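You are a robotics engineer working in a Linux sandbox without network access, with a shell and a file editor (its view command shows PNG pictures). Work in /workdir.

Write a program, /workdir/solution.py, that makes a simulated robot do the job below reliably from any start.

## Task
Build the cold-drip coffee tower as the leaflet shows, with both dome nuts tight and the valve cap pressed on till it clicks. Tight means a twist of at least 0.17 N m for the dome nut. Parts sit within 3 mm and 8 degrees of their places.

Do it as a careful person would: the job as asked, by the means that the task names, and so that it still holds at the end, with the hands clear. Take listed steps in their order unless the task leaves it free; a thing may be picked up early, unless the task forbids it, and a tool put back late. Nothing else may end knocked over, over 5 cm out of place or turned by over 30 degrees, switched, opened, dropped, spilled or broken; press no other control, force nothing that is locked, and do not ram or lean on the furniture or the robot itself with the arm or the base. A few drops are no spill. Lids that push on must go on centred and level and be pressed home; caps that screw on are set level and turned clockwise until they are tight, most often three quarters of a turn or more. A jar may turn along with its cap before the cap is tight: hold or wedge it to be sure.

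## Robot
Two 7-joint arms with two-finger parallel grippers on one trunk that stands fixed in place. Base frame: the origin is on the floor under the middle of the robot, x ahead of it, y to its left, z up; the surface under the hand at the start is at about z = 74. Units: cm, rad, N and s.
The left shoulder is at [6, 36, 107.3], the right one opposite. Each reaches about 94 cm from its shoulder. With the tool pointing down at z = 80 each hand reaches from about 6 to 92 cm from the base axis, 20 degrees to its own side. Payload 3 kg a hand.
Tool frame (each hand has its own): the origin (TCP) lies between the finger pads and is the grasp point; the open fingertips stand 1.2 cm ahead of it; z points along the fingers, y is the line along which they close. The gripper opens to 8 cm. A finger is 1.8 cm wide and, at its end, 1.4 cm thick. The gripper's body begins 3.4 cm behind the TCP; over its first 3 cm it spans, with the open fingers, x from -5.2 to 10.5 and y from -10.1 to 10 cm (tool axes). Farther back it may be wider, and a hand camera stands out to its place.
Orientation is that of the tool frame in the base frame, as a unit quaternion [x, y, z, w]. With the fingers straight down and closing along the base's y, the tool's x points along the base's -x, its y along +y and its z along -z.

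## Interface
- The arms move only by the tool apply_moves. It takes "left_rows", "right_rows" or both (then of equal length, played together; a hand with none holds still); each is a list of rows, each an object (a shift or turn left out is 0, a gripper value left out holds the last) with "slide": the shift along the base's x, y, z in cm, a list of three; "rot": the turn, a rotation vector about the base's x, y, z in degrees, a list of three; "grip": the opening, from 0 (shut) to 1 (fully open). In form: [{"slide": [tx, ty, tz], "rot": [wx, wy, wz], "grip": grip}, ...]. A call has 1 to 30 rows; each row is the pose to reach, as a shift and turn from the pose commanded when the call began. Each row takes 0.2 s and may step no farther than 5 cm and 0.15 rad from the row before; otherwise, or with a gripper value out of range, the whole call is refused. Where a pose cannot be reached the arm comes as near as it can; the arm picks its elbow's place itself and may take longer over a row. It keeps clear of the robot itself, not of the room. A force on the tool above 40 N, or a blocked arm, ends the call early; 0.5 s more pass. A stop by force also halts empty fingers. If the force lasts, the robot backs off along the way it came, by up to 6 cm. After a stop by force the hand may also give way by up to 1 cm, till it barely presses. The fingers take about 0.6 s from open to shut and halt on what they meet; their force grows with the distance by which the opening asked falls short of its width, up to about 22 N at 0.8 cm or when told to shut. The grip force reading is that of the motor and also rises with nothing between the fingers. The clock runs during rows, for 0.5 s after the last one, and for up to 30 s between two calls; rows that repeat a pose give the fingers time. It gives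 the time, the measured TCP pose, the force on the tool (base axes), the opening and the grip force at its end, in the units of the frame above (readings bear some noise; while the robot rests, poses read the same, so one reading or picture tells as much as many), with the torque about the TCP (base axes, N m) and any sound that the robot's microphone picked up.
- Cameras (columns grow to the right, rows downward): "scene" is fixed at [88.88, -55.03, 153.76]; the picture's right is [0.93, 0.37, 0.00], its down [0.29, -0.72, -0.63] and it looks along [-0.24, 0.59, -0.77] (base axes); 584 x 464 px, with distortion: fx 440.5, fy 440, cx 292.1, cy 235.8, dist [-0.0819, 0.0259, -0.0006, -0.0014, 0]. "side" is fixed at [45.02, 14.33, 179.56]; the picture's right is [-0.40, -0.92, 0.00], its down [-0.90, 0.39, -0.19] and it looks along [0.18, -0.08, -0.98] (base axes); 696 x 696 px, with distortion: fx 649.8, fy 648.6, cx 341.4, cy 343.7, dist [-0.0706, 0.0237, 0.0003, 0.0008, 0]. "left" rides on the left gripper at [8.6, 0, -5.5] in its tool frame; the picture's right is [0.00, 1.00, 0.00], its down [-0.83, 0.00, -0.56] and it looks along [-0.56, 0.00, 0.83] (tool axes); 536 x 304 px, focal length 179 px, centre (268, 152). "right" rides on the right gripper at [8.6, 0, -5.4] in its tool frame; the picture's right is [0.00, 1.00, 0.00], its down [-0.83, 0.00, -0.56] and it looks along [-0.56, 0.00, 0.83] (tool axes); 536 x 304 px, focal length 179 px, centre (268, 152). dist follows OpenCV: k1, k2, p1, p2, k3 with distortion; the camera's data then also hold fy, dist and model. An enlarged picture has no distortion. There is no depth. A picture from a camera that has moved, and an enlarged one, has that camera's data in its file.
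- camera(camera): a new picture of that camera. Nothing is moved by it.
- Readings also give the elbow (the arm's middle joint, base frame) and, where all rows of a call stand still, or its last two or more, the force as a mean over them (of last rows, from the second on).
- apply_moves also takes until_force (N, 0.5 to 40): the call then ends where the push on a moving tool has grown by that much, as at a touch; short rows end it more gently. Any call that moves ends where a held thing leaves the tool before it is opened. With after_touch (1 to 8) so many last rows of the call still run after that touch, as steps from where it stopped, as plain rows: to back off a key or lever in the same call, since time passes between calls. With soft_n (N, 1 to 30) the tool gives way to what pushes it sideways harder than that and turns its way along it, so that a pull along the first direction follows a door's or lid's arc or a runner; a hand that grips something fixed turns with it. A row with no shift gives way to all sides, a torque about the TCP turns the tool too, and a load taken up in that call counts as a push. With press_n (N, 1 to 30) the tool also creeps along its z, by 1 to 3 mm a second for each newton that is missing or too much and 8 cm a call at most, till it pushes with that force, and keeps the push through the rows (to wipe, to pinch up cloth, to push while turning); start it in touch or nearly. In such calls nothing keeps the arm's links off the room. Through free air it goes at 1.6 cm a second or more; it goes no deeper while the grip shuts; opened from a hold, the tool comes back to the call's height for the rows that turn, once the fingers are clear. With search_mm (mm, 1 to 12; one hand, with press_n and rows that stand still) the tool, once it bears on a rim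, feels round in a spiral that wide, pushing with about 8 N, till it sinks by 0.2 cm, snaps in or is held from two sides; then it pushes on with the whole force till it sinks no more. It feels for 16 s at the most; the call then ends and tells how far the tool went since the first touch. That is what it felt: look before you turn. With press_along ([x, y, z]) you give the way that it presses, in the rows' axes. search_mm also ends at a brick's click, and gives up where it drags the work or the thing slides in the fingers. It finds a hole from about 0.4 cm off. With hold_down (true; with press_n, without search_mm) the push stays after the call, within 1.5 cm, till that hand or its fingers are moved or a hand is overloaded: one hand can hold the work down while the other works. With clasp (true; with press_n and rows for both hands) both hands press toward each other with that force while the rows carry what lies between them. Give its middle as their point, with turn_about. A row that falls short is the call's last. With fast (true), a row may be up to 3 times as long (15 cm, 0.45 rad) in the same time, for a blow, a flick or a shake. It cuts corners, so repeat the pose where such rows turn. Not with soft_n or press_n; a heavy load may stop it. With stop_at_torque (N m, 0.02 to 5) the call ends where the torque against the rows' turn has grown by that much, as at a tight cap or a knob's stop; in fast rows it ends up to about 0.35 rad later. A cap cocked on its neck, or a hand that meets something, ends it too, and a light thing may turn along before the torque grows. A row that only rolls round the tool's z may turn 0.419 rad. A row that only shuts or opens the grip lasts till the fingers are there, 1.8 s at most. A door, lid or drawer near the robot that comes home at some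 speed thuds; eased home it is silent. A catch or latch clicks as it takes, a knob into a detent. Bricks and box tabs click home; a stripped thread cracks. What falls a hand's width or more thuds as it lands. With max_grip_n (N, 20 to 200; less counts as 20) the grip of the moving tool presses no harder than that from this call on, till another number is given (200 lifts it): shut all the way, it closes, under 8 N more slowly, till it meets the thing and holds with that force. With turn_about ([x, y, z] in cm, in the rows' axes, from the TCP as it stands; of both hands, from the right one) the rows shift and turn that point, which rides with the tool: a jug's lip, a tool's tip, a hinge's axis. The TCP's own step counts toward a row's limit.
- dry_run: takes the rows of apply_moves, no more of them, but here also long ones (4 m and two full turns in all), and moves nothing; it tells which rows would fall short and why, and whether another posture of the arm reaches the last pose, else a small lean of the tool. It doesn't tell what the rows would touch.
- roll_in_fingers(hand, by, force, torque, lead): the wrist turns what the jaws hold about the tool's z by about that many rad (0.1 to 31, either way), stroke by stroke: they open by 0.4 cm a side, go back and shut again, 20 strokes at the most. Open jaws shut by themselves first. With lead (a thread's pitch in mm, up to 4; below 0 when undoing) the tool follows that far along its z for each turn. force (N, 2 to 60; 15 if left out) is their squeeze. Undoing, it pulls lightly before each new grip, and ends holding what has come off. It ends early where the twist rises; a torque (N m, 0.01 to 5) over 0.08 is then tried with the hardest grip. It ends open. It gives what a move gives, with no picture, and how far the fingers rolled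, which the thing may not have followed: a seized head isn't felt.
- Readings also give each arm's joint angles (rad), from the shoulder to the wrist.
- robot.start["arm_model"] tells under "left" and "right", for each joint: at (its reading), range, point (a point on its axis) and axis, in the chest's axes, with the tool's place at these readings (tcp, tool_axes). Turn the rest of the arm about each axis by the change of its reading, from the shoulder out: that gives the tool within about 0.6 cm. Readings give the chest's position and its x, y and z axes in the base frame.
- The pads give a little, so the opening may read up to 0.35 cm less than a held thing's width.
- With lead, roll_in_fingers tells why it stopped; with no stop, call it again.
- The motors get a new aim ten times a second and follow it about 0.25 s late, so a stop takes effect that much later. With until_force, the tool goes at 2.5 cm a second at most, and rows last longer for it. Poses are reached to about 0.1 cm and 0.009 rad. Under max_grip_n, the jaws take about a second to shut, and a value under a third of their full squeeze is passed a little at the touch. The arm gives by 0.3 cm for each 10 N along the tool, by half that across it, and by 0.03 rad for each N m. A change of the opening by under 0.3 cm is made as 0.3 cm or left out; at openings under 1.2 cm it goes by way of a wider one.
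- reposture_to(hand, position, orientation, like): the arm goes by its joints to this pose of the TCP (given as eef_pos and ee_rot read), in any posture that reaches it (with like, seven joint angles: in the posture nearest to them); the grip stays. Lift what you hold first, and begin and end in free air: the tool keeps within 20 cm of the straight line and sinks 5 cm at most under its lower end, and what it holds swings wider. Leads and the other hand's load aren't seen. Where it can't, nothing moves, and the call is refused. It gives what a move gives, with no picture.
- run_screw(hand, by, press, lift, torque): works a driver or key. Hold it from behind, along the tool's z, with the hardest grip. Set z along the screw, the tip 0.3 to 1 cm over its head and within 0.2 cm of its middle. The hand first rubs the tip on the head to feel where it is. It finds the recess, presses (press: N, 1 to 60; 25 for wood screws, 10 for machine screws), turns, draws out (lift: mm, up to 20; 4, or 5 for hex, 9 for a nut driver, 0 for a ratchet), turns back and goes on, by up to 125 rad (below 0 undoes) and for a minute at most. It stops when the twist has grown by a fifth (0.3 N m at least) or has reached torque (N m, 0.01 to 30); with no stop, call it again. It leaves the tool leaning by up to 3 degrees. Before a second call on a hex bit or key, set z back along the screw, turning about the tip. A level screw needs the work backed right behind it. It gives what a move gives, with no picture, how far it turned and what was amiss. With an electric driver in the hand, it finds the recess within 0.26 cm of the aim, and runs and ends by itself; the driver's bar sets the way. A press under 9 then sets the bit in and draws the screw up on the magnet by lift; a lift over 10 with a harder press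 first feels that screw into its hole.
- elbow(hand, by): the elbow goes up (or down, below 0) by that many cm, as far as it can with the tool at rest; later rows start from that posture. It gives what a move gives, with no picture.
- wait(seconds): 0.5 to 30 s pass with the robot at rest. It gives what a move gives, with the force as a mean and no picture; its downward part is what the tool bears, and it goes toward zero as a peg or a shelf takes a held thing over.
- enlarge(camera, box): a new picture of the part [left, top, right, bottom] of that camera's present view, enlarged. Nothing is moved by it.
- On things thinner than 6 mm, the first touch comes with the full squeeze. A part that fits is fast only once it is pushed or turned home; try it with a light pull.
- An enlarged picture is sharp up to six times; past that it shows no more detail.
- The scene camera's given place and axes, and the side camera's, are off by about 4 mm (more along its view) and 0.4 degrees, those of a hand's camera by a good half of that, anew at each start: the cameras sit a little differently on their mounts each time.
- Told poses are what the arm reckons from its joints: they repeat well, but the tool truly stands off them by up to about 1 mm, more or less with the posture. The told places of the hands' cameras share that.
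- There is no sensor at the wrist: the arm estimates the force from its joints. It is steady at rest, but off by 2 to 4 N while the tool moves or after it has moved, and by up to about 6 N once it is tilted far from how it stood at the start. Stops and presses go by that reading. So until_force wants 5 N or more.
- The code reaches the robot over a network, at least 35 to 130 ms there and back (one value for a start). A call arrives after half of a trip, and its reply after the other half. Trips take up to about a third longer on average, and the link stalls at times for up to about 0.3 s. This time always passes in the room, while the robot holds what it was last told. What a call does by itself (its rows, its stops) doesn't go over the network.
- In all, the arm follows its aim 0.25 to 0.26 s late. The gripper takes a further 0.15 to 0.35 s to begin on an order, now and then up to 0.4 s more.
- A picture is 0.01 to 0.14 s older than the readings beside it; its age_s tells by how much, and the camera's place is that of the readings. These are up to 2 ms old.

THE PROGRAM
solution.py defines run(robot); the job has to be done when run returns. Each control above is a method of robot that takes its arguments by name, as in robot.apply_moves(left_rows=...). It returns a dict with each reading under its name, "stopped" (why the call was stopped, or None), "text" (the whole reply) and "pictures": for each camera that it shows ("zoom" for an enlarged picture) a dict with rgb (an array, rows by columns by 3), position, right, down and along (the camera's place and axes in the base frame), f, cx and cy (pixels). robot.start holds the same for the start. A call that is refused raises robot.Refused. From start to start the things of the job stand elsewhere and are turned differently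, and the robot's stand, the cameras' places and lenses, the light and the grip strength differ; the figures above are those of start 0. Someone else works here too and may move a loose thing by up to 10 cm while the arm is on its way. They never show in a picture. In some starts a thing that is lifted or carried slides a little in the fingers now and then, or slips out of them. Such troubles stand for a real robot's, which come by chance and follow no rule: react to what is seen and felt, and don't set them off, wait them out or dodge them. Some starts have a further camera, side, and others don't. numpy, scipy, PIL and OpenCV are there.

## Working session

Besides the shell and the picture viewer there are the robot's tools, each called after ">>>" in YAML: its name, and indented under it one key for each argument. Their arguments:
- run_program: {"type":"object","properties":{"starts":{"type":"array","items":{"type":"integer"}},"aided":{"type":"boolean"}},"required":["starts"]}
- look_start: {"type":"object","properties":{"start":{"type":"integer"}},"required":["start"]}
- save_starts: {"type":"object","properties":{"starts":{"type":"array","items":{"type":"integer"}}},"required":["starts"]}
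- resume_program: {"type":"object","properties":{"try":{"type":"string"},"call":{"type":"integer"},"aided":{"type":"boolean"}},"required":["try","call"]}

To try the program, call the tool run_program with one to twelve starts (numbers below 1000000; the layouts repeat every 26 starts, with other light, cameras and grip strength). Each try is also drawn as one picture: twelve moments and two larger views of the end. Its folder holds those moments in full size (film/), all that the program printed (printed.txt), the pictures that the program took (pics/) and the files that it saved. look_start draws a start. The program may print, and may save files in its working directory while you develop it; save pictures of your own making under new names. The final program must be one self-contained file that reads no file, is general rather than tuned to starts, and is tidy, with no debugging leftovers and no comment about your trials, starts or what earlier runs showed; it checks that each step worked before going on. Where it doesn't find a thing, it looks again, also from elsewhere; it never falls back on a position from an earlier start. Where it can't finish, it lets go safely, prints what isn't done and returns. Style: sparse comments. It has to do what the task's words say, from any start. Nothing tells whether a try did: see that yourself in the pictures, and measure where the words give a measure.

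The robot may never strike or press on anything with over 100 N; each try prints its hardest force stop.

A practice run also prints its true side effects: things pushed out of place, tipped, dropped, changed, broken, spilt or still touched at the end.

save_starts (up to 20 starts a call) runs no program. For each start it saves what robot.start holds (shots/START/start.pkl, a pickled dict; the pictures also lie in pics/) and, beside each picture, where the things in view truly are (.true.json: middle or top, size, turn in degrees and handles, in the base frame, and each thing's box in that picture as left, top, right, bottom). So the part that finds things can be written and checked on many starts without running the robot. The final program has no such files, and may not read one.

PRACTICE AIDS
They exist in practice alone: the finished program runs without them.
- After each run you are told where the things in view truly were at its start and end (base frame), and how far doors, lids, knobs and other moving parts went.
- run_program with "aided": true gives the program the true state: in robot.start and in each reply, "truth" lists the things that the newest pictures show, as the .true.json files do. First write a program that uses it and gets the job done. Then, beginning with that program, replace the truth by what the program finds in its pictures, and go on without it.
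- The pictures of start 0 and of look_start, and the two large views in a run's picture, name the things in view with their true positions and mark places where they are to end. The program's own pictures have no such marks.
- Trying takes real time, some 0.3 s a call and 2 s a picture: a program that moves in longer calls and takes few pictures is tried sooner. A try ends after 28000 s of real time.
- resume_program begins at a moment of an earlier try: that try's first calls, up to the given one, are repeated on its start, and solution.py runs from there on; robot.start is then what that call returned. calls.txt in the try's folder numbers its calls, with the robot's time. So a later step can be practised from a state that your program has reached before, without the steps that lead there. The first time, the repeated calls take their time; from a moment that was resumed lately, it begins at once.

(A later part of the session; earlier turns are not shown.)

```bash
cd /workdir && cat dev/p6_plan.py
```

```text
# ---------------------------------------------------------------- planning

BACK_OFF, LIFT = 6.0, 4.5
# How the fingers may be pitched on a part: the usual ways, more of them, and all the rest.
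PITCHES = ((0, 10, 20), range(30, 121, 15), (15, 25, 35, 40, 50, 55, 67, 82, 112, 127, 135, 142, 150, 165, 180))


def backed(T, by):
    return T @ pose(-by * Z)


def retreat(part):
    """How far the open fingers go back to be clear of a part."""
    return BACK_OFF if part.height > 2 else 3.3


def densely(start, poses, step, turn=0.13, eased=False):
    """Poses in small steps along straight legs."""
    path = []
    for T in poses:
        shift, rotation = difference(start, T)
        count = int((1.5 if eased else 1) * max(np.linalg.norm(shift) / step, np.linalg.norm(rotation) / turn)) + 1
        share = np.arange(1, count + 1) / count
        path += list(between(start, T, share ** 2 * (3 - 2 * share) if eased else share))
        start = T


def good_holds(kind):
    """Tool poses on a part, each with its cost and its tier."""
    grip, long = GRIPS[kind], Body(kind).height > 5
    for tier, pitches in enumerate(PITCHES):
        for (rank, height), offset, pitch in product(enumerate(grip.heights), grip.offsets, pitches):
            backs = (0, 0.45, 0.8) + (1.0,) * ('post' in kind) if pitch >= 30 and long else (0,)
            for back, way in product(backs, (1, -1) if pitch % 180 else (1,)):
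                T = backed(pose((offset, 0, height), spin(Y, way * pitch) @ DOWN), back)
                for turn in (0, 5, 10) if tier == 2 and kind in ROUND else (0,):
                    yield pose(R=spin(Z, turn)) @ T, 0.4 * rank + back + abs(offset) / 3, tier


def makeshift_holds(kind):
    """Holds that only serve to right a part: aslant on a shelf, or wherever the pads get a purchase."""
    grip, body = GRIPS[kind], Body(kind)
    if kind == 'shelf':
        for offset, (skew, height), way, pitch in product(grip.offsets, ((12, 1.3), (22, 0.8)), (1, -1), (0, 20, -20)):
            yield pose((offset, 0, height), spin(X, way * skew) @ spin(Y, pitch) @ DOWN), 2 + abs(offset) / 3, 3
    else:
        rim = min(body.solids, key=lambda solid: abs(2 * solid.a - grip.width))
        line = np.outer(np.arange(rim.z0, rim.z1, 0.05), Z)
        heights = np.arange(rim.z0 - 0.7, rim.z1 + 0.3, 0.3 if body.height < 5 else 0.9)
        for height, pitch, back in product(heights, range(-165, 181, 15), (0, 0.4, 0.8)):
            T = backed(pose(height * Z, spin(Y, pitch) @ DOWN), back)
            gripped = 0.05 * np.sum(np.abs(carry(inverse(T), line)).max(1) < 0.9)
            if abs(pitch) >= 30 and gripped > 0.42:
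                yield backed(T, 0.4 * ('post' in kind)), 0.6 / gripped + back + abs(height - body.height / 2) / 8, 3


@cache
def holds_of(kind):
    """Tool poses in a part's frame, by way of holding it and by turn round it; and each way's cost and tier."""
    body, palm = Body(kind, np.eye(4)), np.array([ball for ball in hand_balls(GRIPS[kind].width) if ball[2] < -4])
    turns = pose(R=spin(Z, np.arange(0, 360, 15 if kind in ROUND else 180 if kind == 'shelf' else 90)))
    ways = [(turns @ T, cost, tier) for T, cost, tier in [*good_holds(kind), *makeshift_holds(kind)]
            if np.min(body.distance(carry(T, palm[:, :3])) - palm[:, 3]) > 0.3]
    return tuple(map(np.array, zip(*ways)))


class Site:
    """A part where it lies or is to go, with what each hold on it costs there."""

    def __init__(self, arms, part, scene, rise=LIFT, back=BACK_OFF):
        self.arms, self.part, self.scene, self.room = arms, part, scene, (rise, back)
        self.rated = {hand: np.full((2,) + holds_of(part.kind)[0].shape[:2], np.nan) for hand in HANDS}

    def rate(self, hand, ways, scene):
        holds, grip = holds_of(self.part.kind)[0][ways], GRIPS[self.part.kind]
        cost, q = self.arms[hand].rate((self.part.T @ holds).reshape(-1, 4, 4), scene, grip.width + grip.gap, *self.room)
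        return np.reshape([cost, q[:, 6]], (2,) + holds.shape[:2])

    def ratings(self, hand, ways):
        """The costs, and the wrist's roll, for these ways of holding and all turns."""
        idle, new = self.arms[other(hand)], ways[np.isnan(self.rated[hand][0, ways, 0])]
        for some in np.array_split(new, len(new) // 100 + 1) if len(new) else ():
            scene = Scene(self.scene.bodies, idle.all_balls(idle.home_joints, 8.0), self.scene.clutter)
            self.rated[hand][:, some] = self.rate(hand, some, scene)
        return self.rated[hand][:, ways]


def side_holds(arm, post, scene):
    """The best ways to take a post from the side: cost, the tool's pose on the post, and joints."""
    holds = np.array([pose(height * Z, spin(Z, turn) @ spin(Y, pitch) @ DOWN) for height, turn, pitch
                      in product((3.5, 5), range(0, 360, 90), (90, -90, 75, -75, 60, -60))])
    costs, q = arm.rate(post.T @ holds, scene, 3.2, 0.5, BACK_OFF, sight=False)
    costs = (costs - 5) / 3 + np.maximum(np.abs(q - arm.home_joints)[:, :6].max(1) - 1.2, 0)
    return [(costs[k], holds[k], q[k]) for k in np.argsort(costs)[:6] if np.isfinite(costs[k])]


class NutSite(Site):
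    """A nut's seat, where one hand turns in strokes while the other steadies a post: if it can, the nut's own."""

    def __init__(self, posts, *site):
        super().__init__(*site)
        self.posts, self.steady = posts, {}

    def rate(self, hand, ways, scene):
        helper, best = self.arms[other(hand)], np.full_like(self.rated[hand][:, ways], np.inf)
        for post, extra in zip(self.posts, (1, 5)):
            for effort, hold, q in side_holds(helper, post, self.scene) if best[0].min() > extra + 1 else ():
                cost, roll = super().rate(hand, ways, Scene(scene.bodies, helper.all_balls(q, 3.2)))
                linked = np.isfinite(cost) & np.isfinite(np.roll(cost, 1, 1)) & (np.abs(roll - np.roll(roll, 1, 1)) < 1)
                back, forth = (np.cumprod([np.roll(linked, way * n + min(way, 0), 1) for n in range(24)], 0).sum(0)
                               for way in (1, -1))
                cost += extra + effort + 14 / np.maximum(back + forth, 1) - np.minimum(back, forth).clip(0, 2) / 2
                cost[back + forth < 3] = np.inf
                for k in np.flatnonzero(cost.min(1) < best[0].min(1)):
                    best[:, k], self.steady[hand, ways[k]] = (cost[k], roll[k]), (post, hold)
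        return np.array([best[0], np.nan_to_num(best[1], posinf=0)])


@dataclass
class Transfer:
    """A way to carry a part: the tool's pose on the part, and the part's pose at the end."""
    cost: float
    hand: str
    number: int
    hold: np.ndarray
    end: np.ndarray


def transfers(source, goal, enough=(6, 9, 0)):
    """The ways to bring a part from one site to another, best first. Holds are tried tier by tier,
    till the cost is low enough."""
    (holds, own, tiers), found = holds_of(source.part.kind), []
    for tier, good in enumerate(enough):
        for hand in HANDS:
            ways = np.flatnonzero(tiers == tier)
            ways = ways[np.isfinite(source.ratings(hand, ways)[0]).any(1)]
            (pick, roll), (place, last_roll) = source.ratings(hand, ways), goal.ratings(hand, ways)
            roll = np.abs(roll[:, :, None] - last_roll[:, None])
            if goal.part.height > 8 or goal.part.kind in ('lid', 'cap'):
                # With the jaws closing toward the resting hand, the two cameras look from different sides.
                place += 1.5 * (1 - np.abs((goal.part.T @ holds[ways])[..., 1, 1]))
            cost = own[ways, None, None] + pick[:, :, None] + place[:, None] + roll / 6 + (roll > 2.7)
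            for k in np.argsort(cost.min((1, 2)))[:4]:
                i, j = np.unravel_index(cost[k].argmin(), cost[k].shape)
                first, last = holds[ways[k], [i, j]]
                found.append(Transfer(cost[k, i, j], hand, ways[k], first, goal.part.T @ last @ inverse(first)))
        found = sorted((way for way in found if np.isfinite(way.cost)), key=lambda way: way.cost)
        if price(found) < good:
            break
    return found


def price(ways):
    return ways[0].cost if ways else np.inf


def vantages(arm, point, distance, scene, count):
    """Tool poses from which the camera looks at a point from different sides."""
    R = np.array([spin(Z, yaw) @ spin(Y, pitch) @ DOWN for pitch in (0, 15, -15, -30) for yaw in range(0, 360, 15)])
    T = pose(point - R @ (CAMERA_AT + distance * CAMERA_AXIS), R)
    cost, q = arm.rate(T, scene, 8.0, 0.0, 0.0, least=2.0)
    rolls = q[cost < 4, 6]
    if not len(rolls):
        return []
    return [T[np.argmin(cost + 3 * np.abs(q[:, 6] - roll))] for roll in np.linspace(*np.quantile(rolls, (0.1, 0.9)), count)]
```

```bash
cd /workdir && cat dev/dbg.py; cat dev/lib.py | head -90
```

```text
import glob,pickle,json,sys,os,time
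sys.path.insert(0,'/workdir/dev')
from mont import mont
def load_data(s):
    f=[g for g in glob.glob(f'/workdir/runs/*_start{s}/data.pkl') if int(os.path.basename(os.path.dirname(g))[:3]) in (8,16,17)][0]
    return pickle.load(open(f,'rb'))
NAMES={'tower base':'base','coffee flask':'flask','flask funnel':'funnel','tower shelf':'shelf','brew glass':'glass','filter disc':'filter','drip sieve':'sieve','dome nut':'nut','water tank':'tank','valve needle':'needle','tank lid':'lid'}
def truth(s):
    o={}
    for f in sorted(glob.glob(f'/workdir/shots/{s}/pics/*.true.json')):
        d=json.load(open(f))['things']
        for t in d: o[(t['name'],tuple(t['centre']))]=t
    return list(o.values())
def true_body(t):
    b=Body(NAMES.get(t['name'],t['name'])); b.T=pose(np.array(t['centre'])-Z*b.height/2,spin(Z,t['yaw'])); b.tilt=t['tilt']; return b
def loadpic(f):
    c=json.load(open(f[:-4]+'.json')); c['rgb']=cv2.imread(f)[...,::-1].copy(); return c
def rgb_of(view):
    g,r,b=np.moveaxis(view.image/LEVELS,2,0); return np.clip(np.exp(np.dstack([g+b/2,g,g+r/2]))-16,0,255).astype(np.uint8)
def overlay(view,bodies,others=(),k=2,img=None,step=0.25,crop=None):
    im=rgb_of(view) if img is None else img
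    im=cv2.resize((255*(im/255.)**.75).astype(np.uint8),None,fx=k,fy=k,interpolation=cv2.INTER_CUBIC)
    al=[]
    for b in bodies:
        P,uv,n,tone,o=view.edges(b,[x for x in list(others)+list(bodies) if x is not b],step); al.append(uv)
        for p,oo in zip((uv+.5)*k-.5,o): cv2.circle(im,(int(p[0]*16),int(p[1]*16)),14,(0,255,0) if oo else (255,255,0),-1,cv2.LINE_AA,4)
    if crop is not None and len(np.vstack(al)):
        a=np.vstack(al); lo=np.maximum((a.min(0)-crop)*k,0).astype(int); hi=((a.max(0)+crop)*k).astype(int); im=im[lo[1]:hi[1],lo[0]:hi[0]]
    return np.ascontiguousarray(im)
def fitsize(im,w,h):
    s=min(w/im.shape[1],h/im.shape[0]); return cv2.resize(im,None,fx=s,fy=s,interpolation=cv2.INTER_AREA if s<1 else cv2.INTER_CUBIC)
def cal_of(s,D=None,verbose=False,use=range(6)):
    D=D or load_data(s); M={}
    tb=[true_body(t) for t in D['start']['truth'] if t['name']=='tower base'][0]
    for h in HANDS:
        vs=[View(p) for p in D['log'] if p['hand']==h and p['tag'] in ['cal%d'%k for k in use]]
        vs+=survey_views(D,{h:np.eye(4) for h in HANDS})[HANDS.index(h)::2]
        b=tb.at(shifted(tb.T,[.3,-.2,0])); M[h],q=calibrate(b,vs,[])
        if verbose:
            res=[]
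            for v in vs:
                v.T=v.told@M[h]; c=b.at(b.T.copy()); fit(c,[v],[],motions_at(c.centre,[Z],[X*.3,Y*.3]),.1); res.append(np.linalg.norm(c.centre-b.centre))
            print(s,h[0],'err',b.centre-tb.centre,round(yaw_of(b.T)-yaw_of(tb.T),1),'q %.2f'%q,M[h][:3,3],np.degrees(rotvec(M[h][:3,:3])),np.array(res))
    return M
def survey_views(D,M):
    out=[]
    for k in range(3):
        for h in HANDS:
            wide=[p for p in D['log'] if p['hand']==h and p['tag']=='wide%d'%k][0]
            tiles=[p for p in D['log'] if p['hand']==h and p['tag']=='survey%d'%k]
            out.append(View(mosaic(wide,tiles),M[h]))
    return out
def views_of(s):
    MM=pickle.load(open('/workdir/dev/mounts.pkl','rb')); D=load_data(s); return survey_views(D,MM[s]),D
def truth_now(s,D):
    o={}
    for t in truth(s): o[(t['name'],tuple(np.round(np.array(t['centre'])/3)))]=t
    for t in D['start']['truth']:
        if not any(np.linalg.norm(np.array(t['centre'])-u['centre'])<1.5 and u['name']==t['name'] for u in o.values()): o[(t['name'],len(o))]=t
    return list(o.values())
def ortho(V,z=74.5,res=.25,box=(30,104,-70,62)):
    xs=np.arange(box[1],box[0],-res); ys=np.arange(box[3],box[2],-res); g=np.dstack([*np.meshgrid(xs,ys,indexing='ij'),np.full((len(xs),len(ys)),z)])
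    best=np.full(g.shape[:2],1e9); out=np.zeros(g.shape,np.uint8)
    for v in V:
        uv=v.project(g); d=np.where(v.shows(uv),np.linalg.norm(g-v.eye,axis=2),1e9); m=d<best; best[m]=d[m]; out[m]=sample(rgb_of(v),uv)[m]
    return out
def world_of(s):
    K=[Body(k,T) for k,T in pickle.load(open('/workdir/dev/found%d.pkl'%s,'rb'))]
    r=[b for b in K if b.kind=='full rack'][0]; K.remove(r); K.append(Body('rack',r.T))
    K+=[Body(k,r.T@pose((x,0,z))) for k,x,z in RACKED]
    return K
def describe(t,part):
    P=part.T@t.hold; Q=t.end@t.hold
    return '%s c%.1f lean %d/%d'%(t.hand[0],t.cost,angle(P[:3,2],-Z),angle(Q[:3,2],-Z))
def load_log(run): return pickle.load(open('/workdir/runs/%s/log.pkl'%run,'rb'))
def view_of(run,f,k=0):
    no,mount,screens,hand=f['views'][k]
    v=View(loadpic(zoom_file(run,no)),mount,[hand_body(*a) for a in screens]); v.no=no; v.hand=hand
    if k: v.slack=motions_at(v.eye,shifts=[.15*X,.15*Y,.03*Z])
    return v
def views_in(run,f): return [view_of(f.get('run',run),f,k) for k in range(len(f['views']))]
def others_in(f): return [Body(a,T) for a,T in f['others']]
def show_fits(run,F,k=1,cols=4,crop=None,which='after',raw=False,size=None,only=None):
    ims=[]
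    for f in F:
      for v in views_in(run,f)[only or slice(None)]:
        im=overlay(v,[Body(f['kind'],f[which])],others_in(f),k=k,crop=crop,step=(100 if raw else .25) )
        if size: im=fitsize(im,*size)
        cv2.putText(im,'%d %s %s %d'%(f['no'],f['by'][:9],f['kind'],100*f['share']),(3,14),0,.45,(255,255,255),1,cv2.LINE_AA); ims.append(im)
    mont(ims,'/workdir/v/a.png',cols)
def best_fits(L):
    o={}
    for f in L['fits']:
        key=(f['no'],f['kind'],f['by'],tuple(np.round(f['after'][:2,3]/4)) if f['by']=='track' else 0)
        if key not in o or f['by']=='refit' or (f['by']=='track_held' and f['share']>o[key]['share']+.08): o[key]=f
    return list(o.values())
@cache
def zoom_files(run):
    nos=[int(l.split()[0]) for l in open('/workdir/runs/%s/calls.txt'%run) if 'enlarge' in l]
    fs=sorted(glob.glob('/workdir/runs/%s/pics/*_zoom.png'%run),key=lambda f:int(os.path.basename(f).split('_')[0]))
    return dict(zip(nos[::-1],fs[::-1]))
def zoom_file(run,no): return zoom_files(run)[no]
def true_of(truth,body):
    T=[t for t in truth or [] if NAMES.get(t['name'],t['name'])==body.kind]
    t=min(T,key=lambda t:np.linalg.norm(body.centre-t['centre'])) if T else None
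    return t if t and np.linalg.norm(body.centre-t['centre'])<6 else None
def run_survey(run):
    """raw panoramas and calibration zooms by hand"""
    files=sorted(glob.glob('/workdir/runs/%s/pics/*.png'%run),key=lambda f:int(os.path.basename(f).split('_')[0]))
    files=[f for f in files if not os.path.basename(f).startswith('000')][2:]
    wide={h:[] for h in HANDS}
    for k in range(8):
        P=[loadpic(f) for f in files[5*k:5*k+5]]; wide[HANDS[k%2]].append(View(mosaic(P[0],P[1:])))
    return wide,dict(left=[View(loadpic(f)) for f in files[40:47]],right=[View(loadpic(f)) for f in files[47:54]])
def builder_of(run,step,n=0):
    S=[s for s in load_log(run)['states'] if len(s['tower'])-1==step][n]
    B=Builder.__new__(Builder); B.rig=Rig.__new__(Rig); B.rig.arms={h:Arm(S['start'],h) for h in HANDS}
    B.tower,B.loose,B.fixtures=([Body(k,T) for k,T in S[x]] for x in ('tower','loose','fixtures')); B.clutter=S['clutter']; B.held={}; B.missing=S['missing']; B.area=np.float32(S['area']); B.tried=[]
    return B
def ideal(s,step):
    D=load_data(s); K=world_of(s)
    B=Builder.__new__(Builder); B.rig=Rig.__new__(Rig); B.rig.arms={h:Arm(D['start'],h) for h in HANDS}; B.clutter=np.load('/workdir/v/clutter%d.npy'%s); B.held={}
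    B.tower=[K[0]]; B.tower+=[B.place_of(k) for k in range(step)]; B.fixtures=[b for b in K[1:] if b.kind not in GRIPS]; B.loose=[b for b in K if b.kind in GRIPS]
    for k in range(step): B.loose.remove([b for b in B.loose if b.kind==STEPS[k][0]][0])
    return B
def why(B,part,h,n=6):
    H=holds_of(part.kind)[0].reshape(-1,4,4); T=part.T@H; a=B.rig.arms[h]; g=GRIPS[part.kind]; balls=hand_balls(g.width+g.gap)
    q=a.posture(T); e=a.ease(T,q); ok=np.flatnonzero((e>0)&(Scene([]).clearance(carry(T,balls[:,:3]),balls[:,3])>.2)); print(h,'reachable',len(ok))
    O=B.bodies(part); G=np.array([np.minimum(Scene([o]).clearance(carry(T[ok],balls[:,:3]),balls[:,3]+0)+9*0,Scene([o]).clearance(*a.balls(q[ok]))) for o in O])
    for k in np.argsort(-G.min(0))[:n]: print('  lean %d pitch %d gap %.1f %s ease %.2f'%(angle(T[ok[k],:3,2],-Z),angle(H[ok[k],:3,2],-Z),G[:,k].min(),O[G[:,k].argmin()].kind,e[ok[k]]),T[ok[k],:3,0])
def panoramas(run,first,mounts,screens=None):
    """the eight panoramas taken after that call: left ones, then right ones"""
    files=sorted(glob.glob('/workdir/runs/%s/pics/*.png'%run),key=lambda f:int(os.path.basename(f).split('_')[0]))
    cams=[int(l.split()[0]) for l in open('/workdir/runs/%s/calls.txt'%run) if 'camera' in l and int(l.split()[0])>first][:8]
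    out={h:[] for h in HANDS}
    for k,c in enumerate(cams):
        i=files.index(zoom_file(run,c+1)); P=[loadpic(f) for f in files[i-1:i+4]]; h=HANDS[k%2]
        sc=[hand_body(*a) for a in screens[4*(k%2)+k//2]] if screens else ()
        out[h].append(View(mosaic(P[0],P[1:]),mounts[h],sc))
    return out['left']+out['right']
def drop_groups(runs=None):
    for run in runs or sorted(os.path.basename(r) for r in glob.glob('/workdir/runs/023_*')):
        M=load_log(run)['states'][0]['mounts']
        for n,g in enumerate(pickle.load(open('/workdir/runs/%s/drops.pkl'%run,'rb'))):
            yield run,n,g,(lambda run=run,g=g,M=M:panoramas(run,g['first'],M,g['screens']))
def before_of(run):
    S=load_log(run)['states'][0]
    return Survey(panoramas(run,2,S['mounts']),[Body(k,T) for x in ('tower','loose','fixtures') for k,T in S[x]])
import glob
for _f in sorted(glob.glob('/workdir/dev/p[0-9]_*.py'))+['/workdir/dev/dbg.py']: exec(compile(open(_f).read(),_f,'exec'))
np.set_printoptions(precision=2,suppress=True,linewidth=170)
```

```bash
cd /workdir && cat dev/p5_arm.py; cat dev/hooks.py
```

```text
# ---------------------------------------------------------------- the arms

EASY_POSTURE = np.array([0.1, 0.4, 0.05, 1.9, 0.0, 0.85, -0.7])
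# The forearm is cranked toward the robot's middle. Balls on it: back from the wrist, inward, radius.
FOREARM = ((31, 0, 6.6), (24, 0.5, 6.8), (18, 3.5, 7.2), (12, 6.3, 6.6), (6, 7, 6.6), (0, 7.3, 6.4), (0, 3, 6.2),
           (0, -1, 6.2), (13, 0, 5.8), (7, 0, 5.8))


class Arm:
    """Joint model of one arm, for many postures at once."""

    def __init__(self, start, hand):
        model = start['arm_model'][hand]
        chest = pose(start['chest position'], np.array(start['chest axes']).T)
        self.at, (self.low, self.high) = np.array(model['at']), np.array(model['range']).T
        self.points, self.axes = carry(chest, model['point']), unit(np.array(model['axis']) @ chest[:3, :3].T)
        self.tool = chest @ pose(model['tcp'], np.array(model['tool_axes']).T)
        self.cross = np.array([np.cross(np.eye(3), axis) for axis in self.axes])
        self.side = 1 if hand == 'left' else -1
        self.home = pose((63, 45 * self.side, 105), spin(Z, -82 * self.side) @ spin(Y, -35) @ DOWN)
        self.home_joints = self.follow(self.home[None], EASY_POSTURE[None], 30)[0]

    def chain(self, q):
        """Tool poses, and the points and axes of the joints."""
        R, p, points, axes = np.tile(np.eye(3), (len(q), 1, 1)), np.zeros((len(q), 3)), [], []
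        for point, axis, K, turn in zip(self.points, self.axes, self.cross, (q - self.at).T[..., None, None]):
            points.append(R @ point + p)
            axes.append(R @ axis)
            R = R @ (np.eye(3) + np.sin(turn) * K + (1 - np.cos(turn)) * (K @ K))
            p = points[-1] - R @ point
        return pose(p, R) @ self.tool, np.stack(points, 1), np.stack(axes, 1)

    def follow(self, T, q, rounds):
        """Joints that bring the tool to the poses T, going on from q as the arm itself would."""
        for _ in range(rounds):
            tool, points, axes = self.chain(q)
            shift, turn = difference(tool, T)
            error = np.c_[shift / 30, turn]
            error *= np.minimum(1, 0.4 / (np.linalg.norm(error, axis=1, keepdims=True) + 1e-9))
            J = np.concatenate([np.cross(axes, tool[:, None, :3, 3] - points) / 30, axes], 2)
            dq = J @ np.linalg.solve(np.swapaxes(J, 1, 2) @ J + 0.002 * np.eye(6), error[..., None])
            q = np.clip(q + dq[..., 0], self.low, self.high)
        return q

    def ease(self, T, q):
        """How far the joints stay from their limits and from a stretched arm; below 0 where T is not reached."""
        shift, turn = difference(self.chain(q)[0], T)
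        room = np.minimum(np.minimum(q - self.low, self.high - q).min(1) - 0.08, q[:, 3] - 0.68)
        return np.where(np.linalg.norm(np.c_[shift, 30 * turn], axis=1) < 0.3, room, -1.0)

    def balls(self, q):
        """Centres and radii of balls that cover the arm from above the elbow down to the flange."""
        tool, points, axes = self.chain(q)
        shoulder, elbow, wrist, roll = points[:, 1], points[:, 3], points[:, 4], backed(tool, 20.7)[:, :3, 3]
        balls = [((shoulder + elbow) / 2, 8.5), ((wrist + roll) / 2, 6.0)]
        balls += [(elbow + k * axes[:, 3], 6.8) for k in (-5, 5)]
        balls += [(wrist + self.side * (back * axes[:, 4] - inward * axes[:, 5]), r) for back, inward, r in FOREARM]
        balls += [(roll + k * tool[:, :3, 2], 5.5 - k / 16) for k in (-4, 0, 4)]
        return np.stack([centre for centre, _ in balls], 1), np.array([radius for _, radius in balls])

    def all_balls(self, q, opening):
        (centres, radii), hand = self.balls(q[None]), hand_balls(opening)
        return np.vstack([np.c_[centres[0], radii], np.c_[carry(self.chain(q[None])[0][0], hand[:, :3]), hand[:, 3]]])

    def posture(self, T):
        """The joints that the arm comes to have at these poses."""
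        easy = self.chain(EASY_POSTURE[None])[0][0]
        q, (shift, turn) = np.tile(EASY_POSTURE, (len(T), 1)), difference(easy, T)
        for share in np.linspace(0, 1, 8)[1:]:
            R = Rotation.from_rotvec(share * turn).as_matrix() @ easy[:3, :3]
            q = self.follow(pose(easy[:3, 3] + share * shift, R), q, 1 if share < 1 else 6)
        return q

    def rate(self, T, scene, opening, rise, back, least=0.2, sight=True):
        """The cost of working at each pose, with room to come in along the fingers and to rise; and the joints."""
        balls, cost, joints = hand_balls(opening), np.full(len(T), np.inf), np.zeros((len(T), 7))
        wrist = backed(T, 20.7)[:, :3, 3]
        keep = np.flatnonzero((np.linalg.norm(wrist - self.points[1], axis=1) < 81) & (wrist[:, 2] > TABLE + 5))
        keep = keep[Scene([]).clearance(carry(T[keep], balls[:, :3]), balls[:, 3]) > least]
        gap, ease = np.full((2, len(T)), 9.0)
        for k, at in enumerate((T, backed(T, back / 2), backed(T, back), shifted(T, rise * Z))):
            if len(keep):
                gap[keep] = np.minimum(gap[keep], scene.clearance(carry(at[keep], balls[:, :3]), balls[:, 3]))
                keep = keep[gap[keep] > least]
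            if len(keep) and k != 1:
                q = self.follow(at[keep], joints[keep], 4) if k else self.posture(at[keep])
                joints[keep] = joints[keep] if k else q
                ease[keep] = np.minimum(ease[keep], self.ease(at[keep], q))
                gap[keep] = np.minimum(gap[keep], scene.clearance(*self.balls(q)))
                keep = keep[(gap[keep] > least) & (ease[keep] > 0)]
        lean, slope = angle(T[keep, :3, 2], -Z), 90 - angle(T[keep, :3, :3] @ CAMERA_AXIS, -Z)
        cost[keep] = ((lean / 25) ** 1.5 + 0.4 / gap[keep] + 4 * np.maximum(0.35 - ease[keep], 0)
                      + sight * (np.maximum(35 - slope, 0) / 12 + np.maximum(slope - 72, 0) / 15)
                      + 3 * scene.cluttered(carry(T[keep], balls[:, :3]), balls[:, 3]))
        return cost, joints

    def sweep(self, q, path, scene, balls):
        """For each pose of a path that begins at q: the ease of the joints and the gap to the scene."""
        joints = np.array(list(accumulate(path, lambda q, T: self.follow(T[None], q, 2), initial=q[None]))[1:])[:, 0]
        gap = np.minimum(scene.clearance(carry(path, balls[:, :3]), balls[:, 3]), scene.clearance(*self.balls(joints)))
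        return self.ease(path, joints), gap

    def raised(self, T, z, nearer):
        """The pose brought up to a height and toward the shoulder, at least as far as the reach demands."""
        T = lifted(T, z)
        wrist = backed(T, 20.7)[:3, 3] - self.points[1]
        span = np.sqrt(max(67 ** 2 - wrist[2] ** 2, 0)) + 8.8 * max(-T[2, 2], 0)
        return shifted(T, -max(np.hypot(*wrist[:2]) - span, nearer) * unit(wrist * (1, 1, 0)))

    def detours(self, q, start, goal):
        """Batches of ways to the goal: straight or over the top, then with sidesteps at both ends."""
        aim, low, dice = self.posture(goal[None])[0], min(start[2, 3], goal[2, 3]), np.random.default_rng(0)
        tops = list(product((low + 5, low + 11, low + 18, 112, 120, 128), (0, 10, 20)))
        unwound = self.chain(np.linspace(q, aim, 5)[1:-1])[0][:, :3, :3]

        def over(first, last, z, nearer, unwind):
            first, last = self.raised(first, z, nearer), self.raised(last, z, nearer)
            return [first, *pose(np.linspace(first, last, 5)[1:-1, :3, 3], unwound)[:3 * unwind], last]

        for unwind in (True, False) if abs(aim[6] - q[6]) > 2.2 else (False, True):
            ways = [over(start, goal, 0, 0, unwind)[1:-1]]
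            for z, nearer in tops:
                top = over(start, goal, z, nearer, unwind)
                ways += [top, top[1:], top[:-1]]
                if nearer:
                    ways.append([self.raised(start, z, 0)] + top + [self.raised(goal, z, 0)])
            yield ways
        for batch in range(6):
            ways = []
            for top in 4 * tops:
                first, last = (shifted(T, dice.normal(2 * Z, (5, 5, 2)) * dice.integers(3)) for T in (start, goal))
                ways.append([first] + over(first, last, *top, batch % 2) + [last])
            yield ways

    def route(self, q, start, goal, scene, balls):
        """Poses that lead to the goal clear of the scene."""
        ends = scene.clearance(carry(np.array([start, goal]), balls[:, :3]), balls[:, 3])
        ends = np.minimum(ends, scene.clearance(*self.balls(np.vstack([q, self.posture(goal[None])]))))
        best, widest = None, min(0.3, ends.min() - 0.1)
        for ways in self.detours(q, start, goal):
            paths = [densely(start, way + [goal], 2.0, 0.1) for way in ways]
            for k in np.argsort([len(path) + 3 * len(way) for path, way in zip(paths, ways)]):
                away = [np.linalg.norm(paths[k][:, :3, 3] - T[:3, 3], axis=1) for T in (start, goal)]
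                slack = 2.5 - np.minimum(2.5, np.min(ends[:, None] + 0.2 * np.array(away), 0))
                if np.min(scene.clearance(carry(paths[k], balls[:, :3]), balls[:, 3]) + slack) > widest:
                    ease, gap = self.sweep(q, paths[k], scene, balls)
                    if ease.min() > -0.07 and gap.min() > min(0.2, ends.min() - 0.1) and np.min(gap + slack) > widest:
                        best, widest = ways[k] + [goal], np.min(gap + slack)
                if widest > 2.2:
                    break
            if widest > 1.5:
                break
        if best is None:
            raise Trouble('no clear way')
        return best


def other(hand):
    return HANDS[1 - HANDS.index(hand)]


def hand_balls(opening):
    """Balls that cover the gripper with its camera, in the tool frame: x, y, z, radius."""
    w, balls = opening / 2, []
    for side in (1, -1):
        balls += [(x, side * (w + 0.72), z, 0.72) for x in (-0.2, 0.2) for z in (0.5, -0.4)]
        balls += [(x, side * (w + y), 1.2, 0.0) for x in (-0.85, 0.85) for y in (0.05, 1.3)]
        balls += [(0, side * (w + 1.1), -1.5, 0.95), (0, side * (w + 1.45), -2.6, 1.1)]
    balls += [(x, y, -4.5, 1.0) for x in (-1.4, 0, 1.4) for y in np.linspace(-9, 9, 13) if x or abs(y) < 3.1]
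    balls += [(0, y, z, 2.9) for y in np.linspace(-7.6, 7.6, 5) for z in (-6.5, -9.5, -12.0)]
    balls += [(-3.8, y, z, 1.8) for y in (-0.5, 0.5) for z in (-5.5, -7.0)]
    balls += [(8.9, y, -6.6, 2.6) for y in (-0.9, 0.9)] + [(7.5, 0, -9.5, 2.6), (4.5, 0, -12, 2.8)]
    return np.array(balls)


def hand_body(T, opening, whole):
    """The fingers, or the whole hand, as far as they hide things from a camera."""
    solids = [block(a, b, z0, z1, '', y=side * (opening / 2 + y)) for side in (1, -1)
              for a, b, z0, z1, y in ((0.95, 0.78, 28.9, 31.3, 0.72), (1.1, 1.3, 26.6, 28.9, 1.35))]
    if whole:
        solids += [block(2.7, 10.2, 16, 26.6, ''), block(8, 2.2, 20, 25.6, '', x=2.7), disc(4.8, 0, 16, '')]
    return Body('hand', backed(T, 30), tuple(solids))


class Scene:
    """What a hand has to keep clear of."""

    def __init__(self, bodies, balls=np.zeros((0, 4)), clutter=None):
        self.bodies, self.balls, self.clutter = bodies, balls, clutter

    def room(self, points):
        """How far points are, over the table, from the low things that are no part of the kit."""
        if self.clutter is None:
            return np.full(points.shape[:-1], 9.0)
        return sample(self.clutter, (points[..., 1::-1] - (WORKTOP[2], WORKTOP[0])) / CELL)

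    def cluttered(self, centres, radii):
        gaps = np.hypot(self.room(centres), np.maximum(centres[..., 2] - TABLE - 2.2, 0)) - radii
        return np.maximum(0.5 - gaps.min(-1), 0)

    def clearance(self, centres, radii):
        """The least gap for each of several sets of balls, counted up to 3 cm."""
        gaps = np.minimum(centres[..., 2] - radii - TABLE + 0.15, 3.0)
        radii = np.broadcast_to(radii, gaps.shape)
        for body in self.bodies:
            near = np.sum(np.square(centres - body.centre), -1) < np.square(body.radius + radii + 3)
            if near.any():
                gaps[near] = np.minimum(gaps[near], body.distance(centres[near]) - radii[near])
        for ball in np.array_split(self.balls, len(self.balls) // 6) if len(self.balls) else ():
            middle = ball[:, :3].mean(0)
            reach = np.max(np.linalg.norm(ball[:, :3] - middle, axis=1) + ball[:, 3]) + 4
            near = np.sum(np.square(centres - middle), -1) < np.square(reach + radii)
            apart = cdist(centres[near], ball[:, :3]) - ball[:, 3] - 0.8
            gaps[near] = np.minimum(gaps[near], apart.min(1) - radii[near])
        return gaps.min(-1)


# ======================= development hooks
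import pickle as _pk, time as _tm, sys as _sys, traceback as _tb
np.set_printoptions(precision=2, suppress=True, linewidth=200)
_L = dict(calls=0, rig=None, fits=[], truth={}, t0=_tm.time(), quiet=0, states=[])
_NAMES={'tower base':'base','coffee flask':'flask','flask funnel':'funnel','tower shelf':'shelf','brew glass':'glass','filter disc':'filter','drip sieve':'sieve','dome nut':'nut','water tank':'tank','valve needle':'needle','tank lid':'lid','valve cap':'cap'}
class _Stop(BaseException): pass
def _log(*a):
    r = _L['rig']; print('[%d %.0fs]' % (_L['calls'], r.now.get('clock', 0) if r else 0), *a)
def _wrap(owner, name):
    def deco(f):
        old = globals()[name] if owner is None else getattr(owner, name)
        new = lambda *a, **k: f(old, *a, **k)
        globals().__setitem__(name, new) if owner is None else setattr(owner, name, new)
    return deco
def _err(body, view=None):
    T = [t for t in (getattr(view, 'truth', None) or []) if _NAMES.get(t['name'], t['name']) == body.kind]
    if not T: return ''
    t = min(T, key=lambda t: np.linalg.norm(body.centre - t['centre']))
    if np.linalg.norm(body.centre - t['centre']) > 6: return ''
    return 'ERR %s tilt %.1f/%d' % (body.centre - t['centre'], angle(body.T[:3, 2], Z), t['tilt']) + ('' if body.kind in ROUND else ' yaw %.1f' % ((yaw_of(body.T) - t['yaw'] + 45) % 90 - 45))
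@_wrap(Rig, 'call')
def _(old, self, name, **k):
    _L['rig'] = self; _L['calls'] += 1
    r = old(self, name, **k)
    if 'pictures' in r and r['pictures']:
        for p in r['pictures'].values(): p['no'] = _L['calls']; p['truth'] = r.get('truth')
    extra = [l[:160] for l in r.get('text', '').split('\n') if not l.startswith(('left_', 'right_', 'chest', 'clock', 'left joints', 'right joints', 'stops so far', 'hardest press'))]
    if name in ('apply_moves', 'reposture_to') and extra and not (len(extra) == 1 and 'asked' in extra[0]): _log('  ', name, extra)
    if name in ('apply_moves', 'reposture_to') and 'b' in _L:
        for h in HANDS:
            if h + '_rows' in k or k.get('hand') == h:
                c, rad = self.arms[h].balls(self.joints(h)[None]); G = [(float(Scene([b]).clearance(c, rad)[0]), b.kind) for b in _L['b'].bodies()]
                if G and min(G)[0] < -0.2: _log('    ARM', h, min(G), Scene([]).clearance(c, rad))
    return r
@_wrap(Rig, 'view')
def _(old, self, hand, picture):
    v = old(self, hand, picture); v.no, v.truth, v.mount, v.hand = picture.get('no'), picture.get('truth'), self.mounts[hand], hand
    return v
@_wrap(None, 'hand_body')
def _(old, *a):
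    b = old(*a); b.args = a; return b
@_wrap(None, 'fit')
def _(old, body, views, others, motions, reach=.25):
    bodies = [body]; before = [body.T.copy()]; s = old(body, views, others, motions, reach)
    if 0 < len(views) <= 2 and not _L['quiet'] and all(v.no for v in views):
        v = views[0]; _L['last'] = s
        _L['fits'].append(dict(no=v.no, views=[(v.no, v.mount, [b.args for b in v.screens], v.hand) for v in views], kind=bodies[0].kind, before=before[0], after=bodies[0].T.copy(), share=s, others=[(b.kind, b.T) for b in others], motions=motions, reach=reach, by=_sys._getframe(2).f_code.co_name, truth=v.truth))
        by = _L['fits'][-1]['by']
        if by == 'track_base': _said(by, body, before[0], views, s)
    return s
def _said(by, b, T, views, s):
    _log('    %s %s v%d share %.2f moved %s turn %s' % (by, b.kind, len(views), s, b.centre - b.at(T).centre, np.degrees(difference(T, b.T)[1])), _err(b, views[0]))
@_wrap(None, 'best_fit')
def _(old, body, guesses, views, others, motions, reach, *h):
    T, n = body.T.copy(), len(_L['fits']); s = old(body, guesses, views, others, motions, reach, *h); by = _sys._getframe(2).f_code.co_name
    F = _L['fits'][n:]; _L['shares'] = [int(100 * f['share']) for f in F]
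    _L['fits'][n:] = [dict(f, by=by) for f in F if np.allclose(f['after'], body.T)][:1]
    if by != 'track_held': _said(by, body, T, views, s)
    else: _L.setdefault('held', []).append((_L['shares'][:1], int(100 * s), len(guesses)))
    return s
@_wrap(None, 'refit')
def _(old, body, views, others, rough=1.):
    c = body.centre; m = old(body, views, others, rough)
    if len(views) <= 2: _log('    refit %s v%d merit %.2f share %.2f moved %s' % (body.kind, len(views), m, _L.get('last', 0), body.centre - c), _err(body, views[0]))
    elif _sys._getframe(2).f_code.co_name == 'recheck': _log('    recheck %s merit %.2f moved %s' % (body.kind, m, body.centre - c))
    return m
@_wrap(Survey, 'search')
def _(old, self, kind, *a, **k):
    _L['quiet'] += 1; F = old(self, kind, *a, **k); _L['quiet'] -= 1
    _log('    search', kind, 'fallen' * (len(a) > 1), [(round(float(b.worth), 2), b.centre.round(1).tolist(), int(angle(b.T[:3, 2], Z))) for b in F[:2]]); return F
@_wrap(None, 'calibrate')
def _(old, base, views, others):
    m, q = old(base, views, others); _log('calibrated n', len(views), 'q %.2f' % q, m[:3, 3], np.degrees(rotvec(m[:3, :3])), base.centre); return m, q
@_wrap(World, 'track_held')
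def _(old, self, hand, views):
    part, h0 = self.held[hand]; _L['held'] = []
    try: old(self, hand, views)
    finally:
        h = self.held[hand][1]; R = self.rig.tool(hand)[:3, :3]; a, b = inverse(h0), inverse(h); p = inverse(h0) @ pose(h0[:3, 3])
        _log('    held %s shares %s slid(tool) %s swung %s w %.2f' % (part.kind, _L['held'], carry(b, h0[:3, 3]), np.degrees(difference(a, b)[1]), self.rig.width(hand)), 'v%d' % len(views), _err(part, views[0]))
@_wrap(Rig, 'feel')
def _(old, self, hand, T, force, step=.3):
    s = old(self, hand, T, force, step); _log('    feel %g met %s left %s F %s' % (force, s, self.tool(hand)[:3, 3] - T[:3, 3], self.now[hand + '_wrist_force'])); return s
@_wrap(Builder, 'seat_of')
def _(old, self, step, end):
    T = old(self, step, end)
    if _INJECT and _sys._getframe(2).f_code.co_name == 'aim':
        _L[step] = _L.get(step, 0) + 1
        if _L[step] == 2: T = shifted(T, spin(Z, 77 * step) @ X * _INJECT)
    return T
@_wrap(Rig, 'feel_round')
def _(old, self, hand):
    T = self.tool(hand); old(self, hand); _log('    round moved', difference(T, self.tool(hand))[0], 'F', self.now[hand + '_wrist_force'])
@_wrap(Builder, 'pick')
def _(old, self, part, way):
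    _log('  pick', part.kind, part.centre, 'tilt %d' % angle(part.T[:3, 2], Z), way.hand, 'cost %.1f lean %d/%d hold %s' % (way.cost, angle((part.T @ way.hold)[:3, 2], -Z), angle((way.end @ way.hold)[:3, 2], -Z), way.hold[:3, 3]), 'to', way.end[:3, 3]); return old(self, part, way)
@_wrap(Builder, 'prospects')
def _(old, self):
    r = old(self); _log('awkward', [(p.kind, round(float(c), 1)) for p, g, c in r if c > 6]); return r
def _dump(self):
    body = lambda b: (b.kind, b.T)
    _L['states'].append(dict(call=_L['calls'], tower=list(map(body, self.tower)), loose=list(map(body, self.loose)), fixtures=list(map(body, self.fixtures)), missing=[b.kind for b in self.missing], area=self.area.tolist(), mounts=dict(self.rig.mounts), clutter=self.clutter, start={k: _L['start'][k] for k in ('arm_model', 'chest position', 'chest axes')}))
@_wrap(Builder, 'do_step')
def _(old, self, step):
    _log('STEP', step, STEPS[step][0], 'real %.0f' % (_tm.time() - _L['t0'])); _dump(self)
    if step >= _STOP_AT: raise _Stop('stop')
    return old(self, step)
@_wrap(Builder, 'free_turn')
def _(old, *a):
    r = old(*a); _log('    free turn', a[-1], r); return r
@_wrap(Rig, 'play')
def _(old, self, paths, opening=None, **o):
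    T0 = self.tool(next(iter(paths))); r = old(self, paths, opening, **o)
    if _sys._getframe(2).f_code.co_name == 'sweep' and opening is None:
        h = next(iter(paths)); n = self.now
        _log('    stroke', r, '%d of %d' % (np.degrees(np.linalg.norm(difference(T0, self.tool(h))[1])), np.degrees(np.linalg.norm(difference(T0, paths[h][-1])[1]))), 'z %.2f w %.2f' % (n[h + '_eef_pos'][2], self.width(h)), 'F', n[h + '_wrist_force'], 'Tz', n[h + '_torque'][2], 'helper F', n[other(h) + '_wrist_force'], 'Tz', n[other(h) + '_torque'][2])
    return r
@_wrap(Trouble, '__init__')
def _(old, self, *a):
    old(self, *a); _log('TROUBLE', a, '>'.join(f.name for f in _tb.extract_stack()[-14:] if f.name not in ('_', '<lambda>')))
@_wrap(Builder, 'carry_on')
def _(old, self, n):
    _L['troubles'] = _L.get('troubles', -1) + 1
    if _L['troubles'] > _MAX_TROUBLES: raise _Stop('too many troubles')
    try: return old(self, n)
    except Trouble: raise
    except Exception: _log('BUG', _tb.format_exc()[-900:]); raise
@_wrap(Builder, '__init__')
def _(old, self, robot):
    if _STATE:
        import base64, zlib
        S = _pk.loads(zlib.decompress(base64.b64decode(_STATE))); _L['calls'] = S['call']
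        for k, v in S['start'].items(): robot.start.setdefault(k, v)
        robot.start.update(robot.wait(seconds=.5)); _L['calls'] += 1
    _L['start'] = robot.start; old(self, robot); _L['b'] = self
    if _STATE:
        self.tower, self.loose, self.fixtures = ([Body(k, np.array(T)) for k, T in S[n]] for n in ('tower', 'loose', 'fixtures'))
        self.missing, self.rig.mounts, self.area = [Body(k) for k in S['missing']], {h: np.array(m) for h, m in S['mounts'].items()}, np.float32(S['area'])
        self.clutter = np.frombuffer(S['clutter'][0], np.uint8).reshape(S['clutter'][1]).astype(np.float32) / 20
        real = self.survey; self.survey = lambda *a, **k: setattr(self, 'survey', real)
@_wrap(None, 'run')
def _(old, robot):
    try: old(robot)
    except BaseException: print(_tb.format_exc()[-1500:])
    finally:
        _pk.dump(dict(fits=_L['fits'], states=_L['states']), open('log.pkl', 'wb'))
        print(' ' * 3000)
        _log('END tower', len(_L['b'].tower) - 1, 'real %.0f' % (_tm.time() - _L['t0']))
@_wrap(Builder, 'stands')
def _(old, *a):
    r = old(*a)
    if not r: _log('    NOT STANDING')
    return r
@_wrap(Builder, 'lean')
def _(old, self):
    n = len(_L['fits']); r = old(self); F = _L['fits'][n:]
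    _log('  lean', 'LEANS' if r is not None else 'no', _L['shares'], _err([b for b in self.tower if b.kind == 'shelf'][-1], type('V', (), dict(truth=F[0]['truth'])))); del _L['fits'][n:]; return r
```

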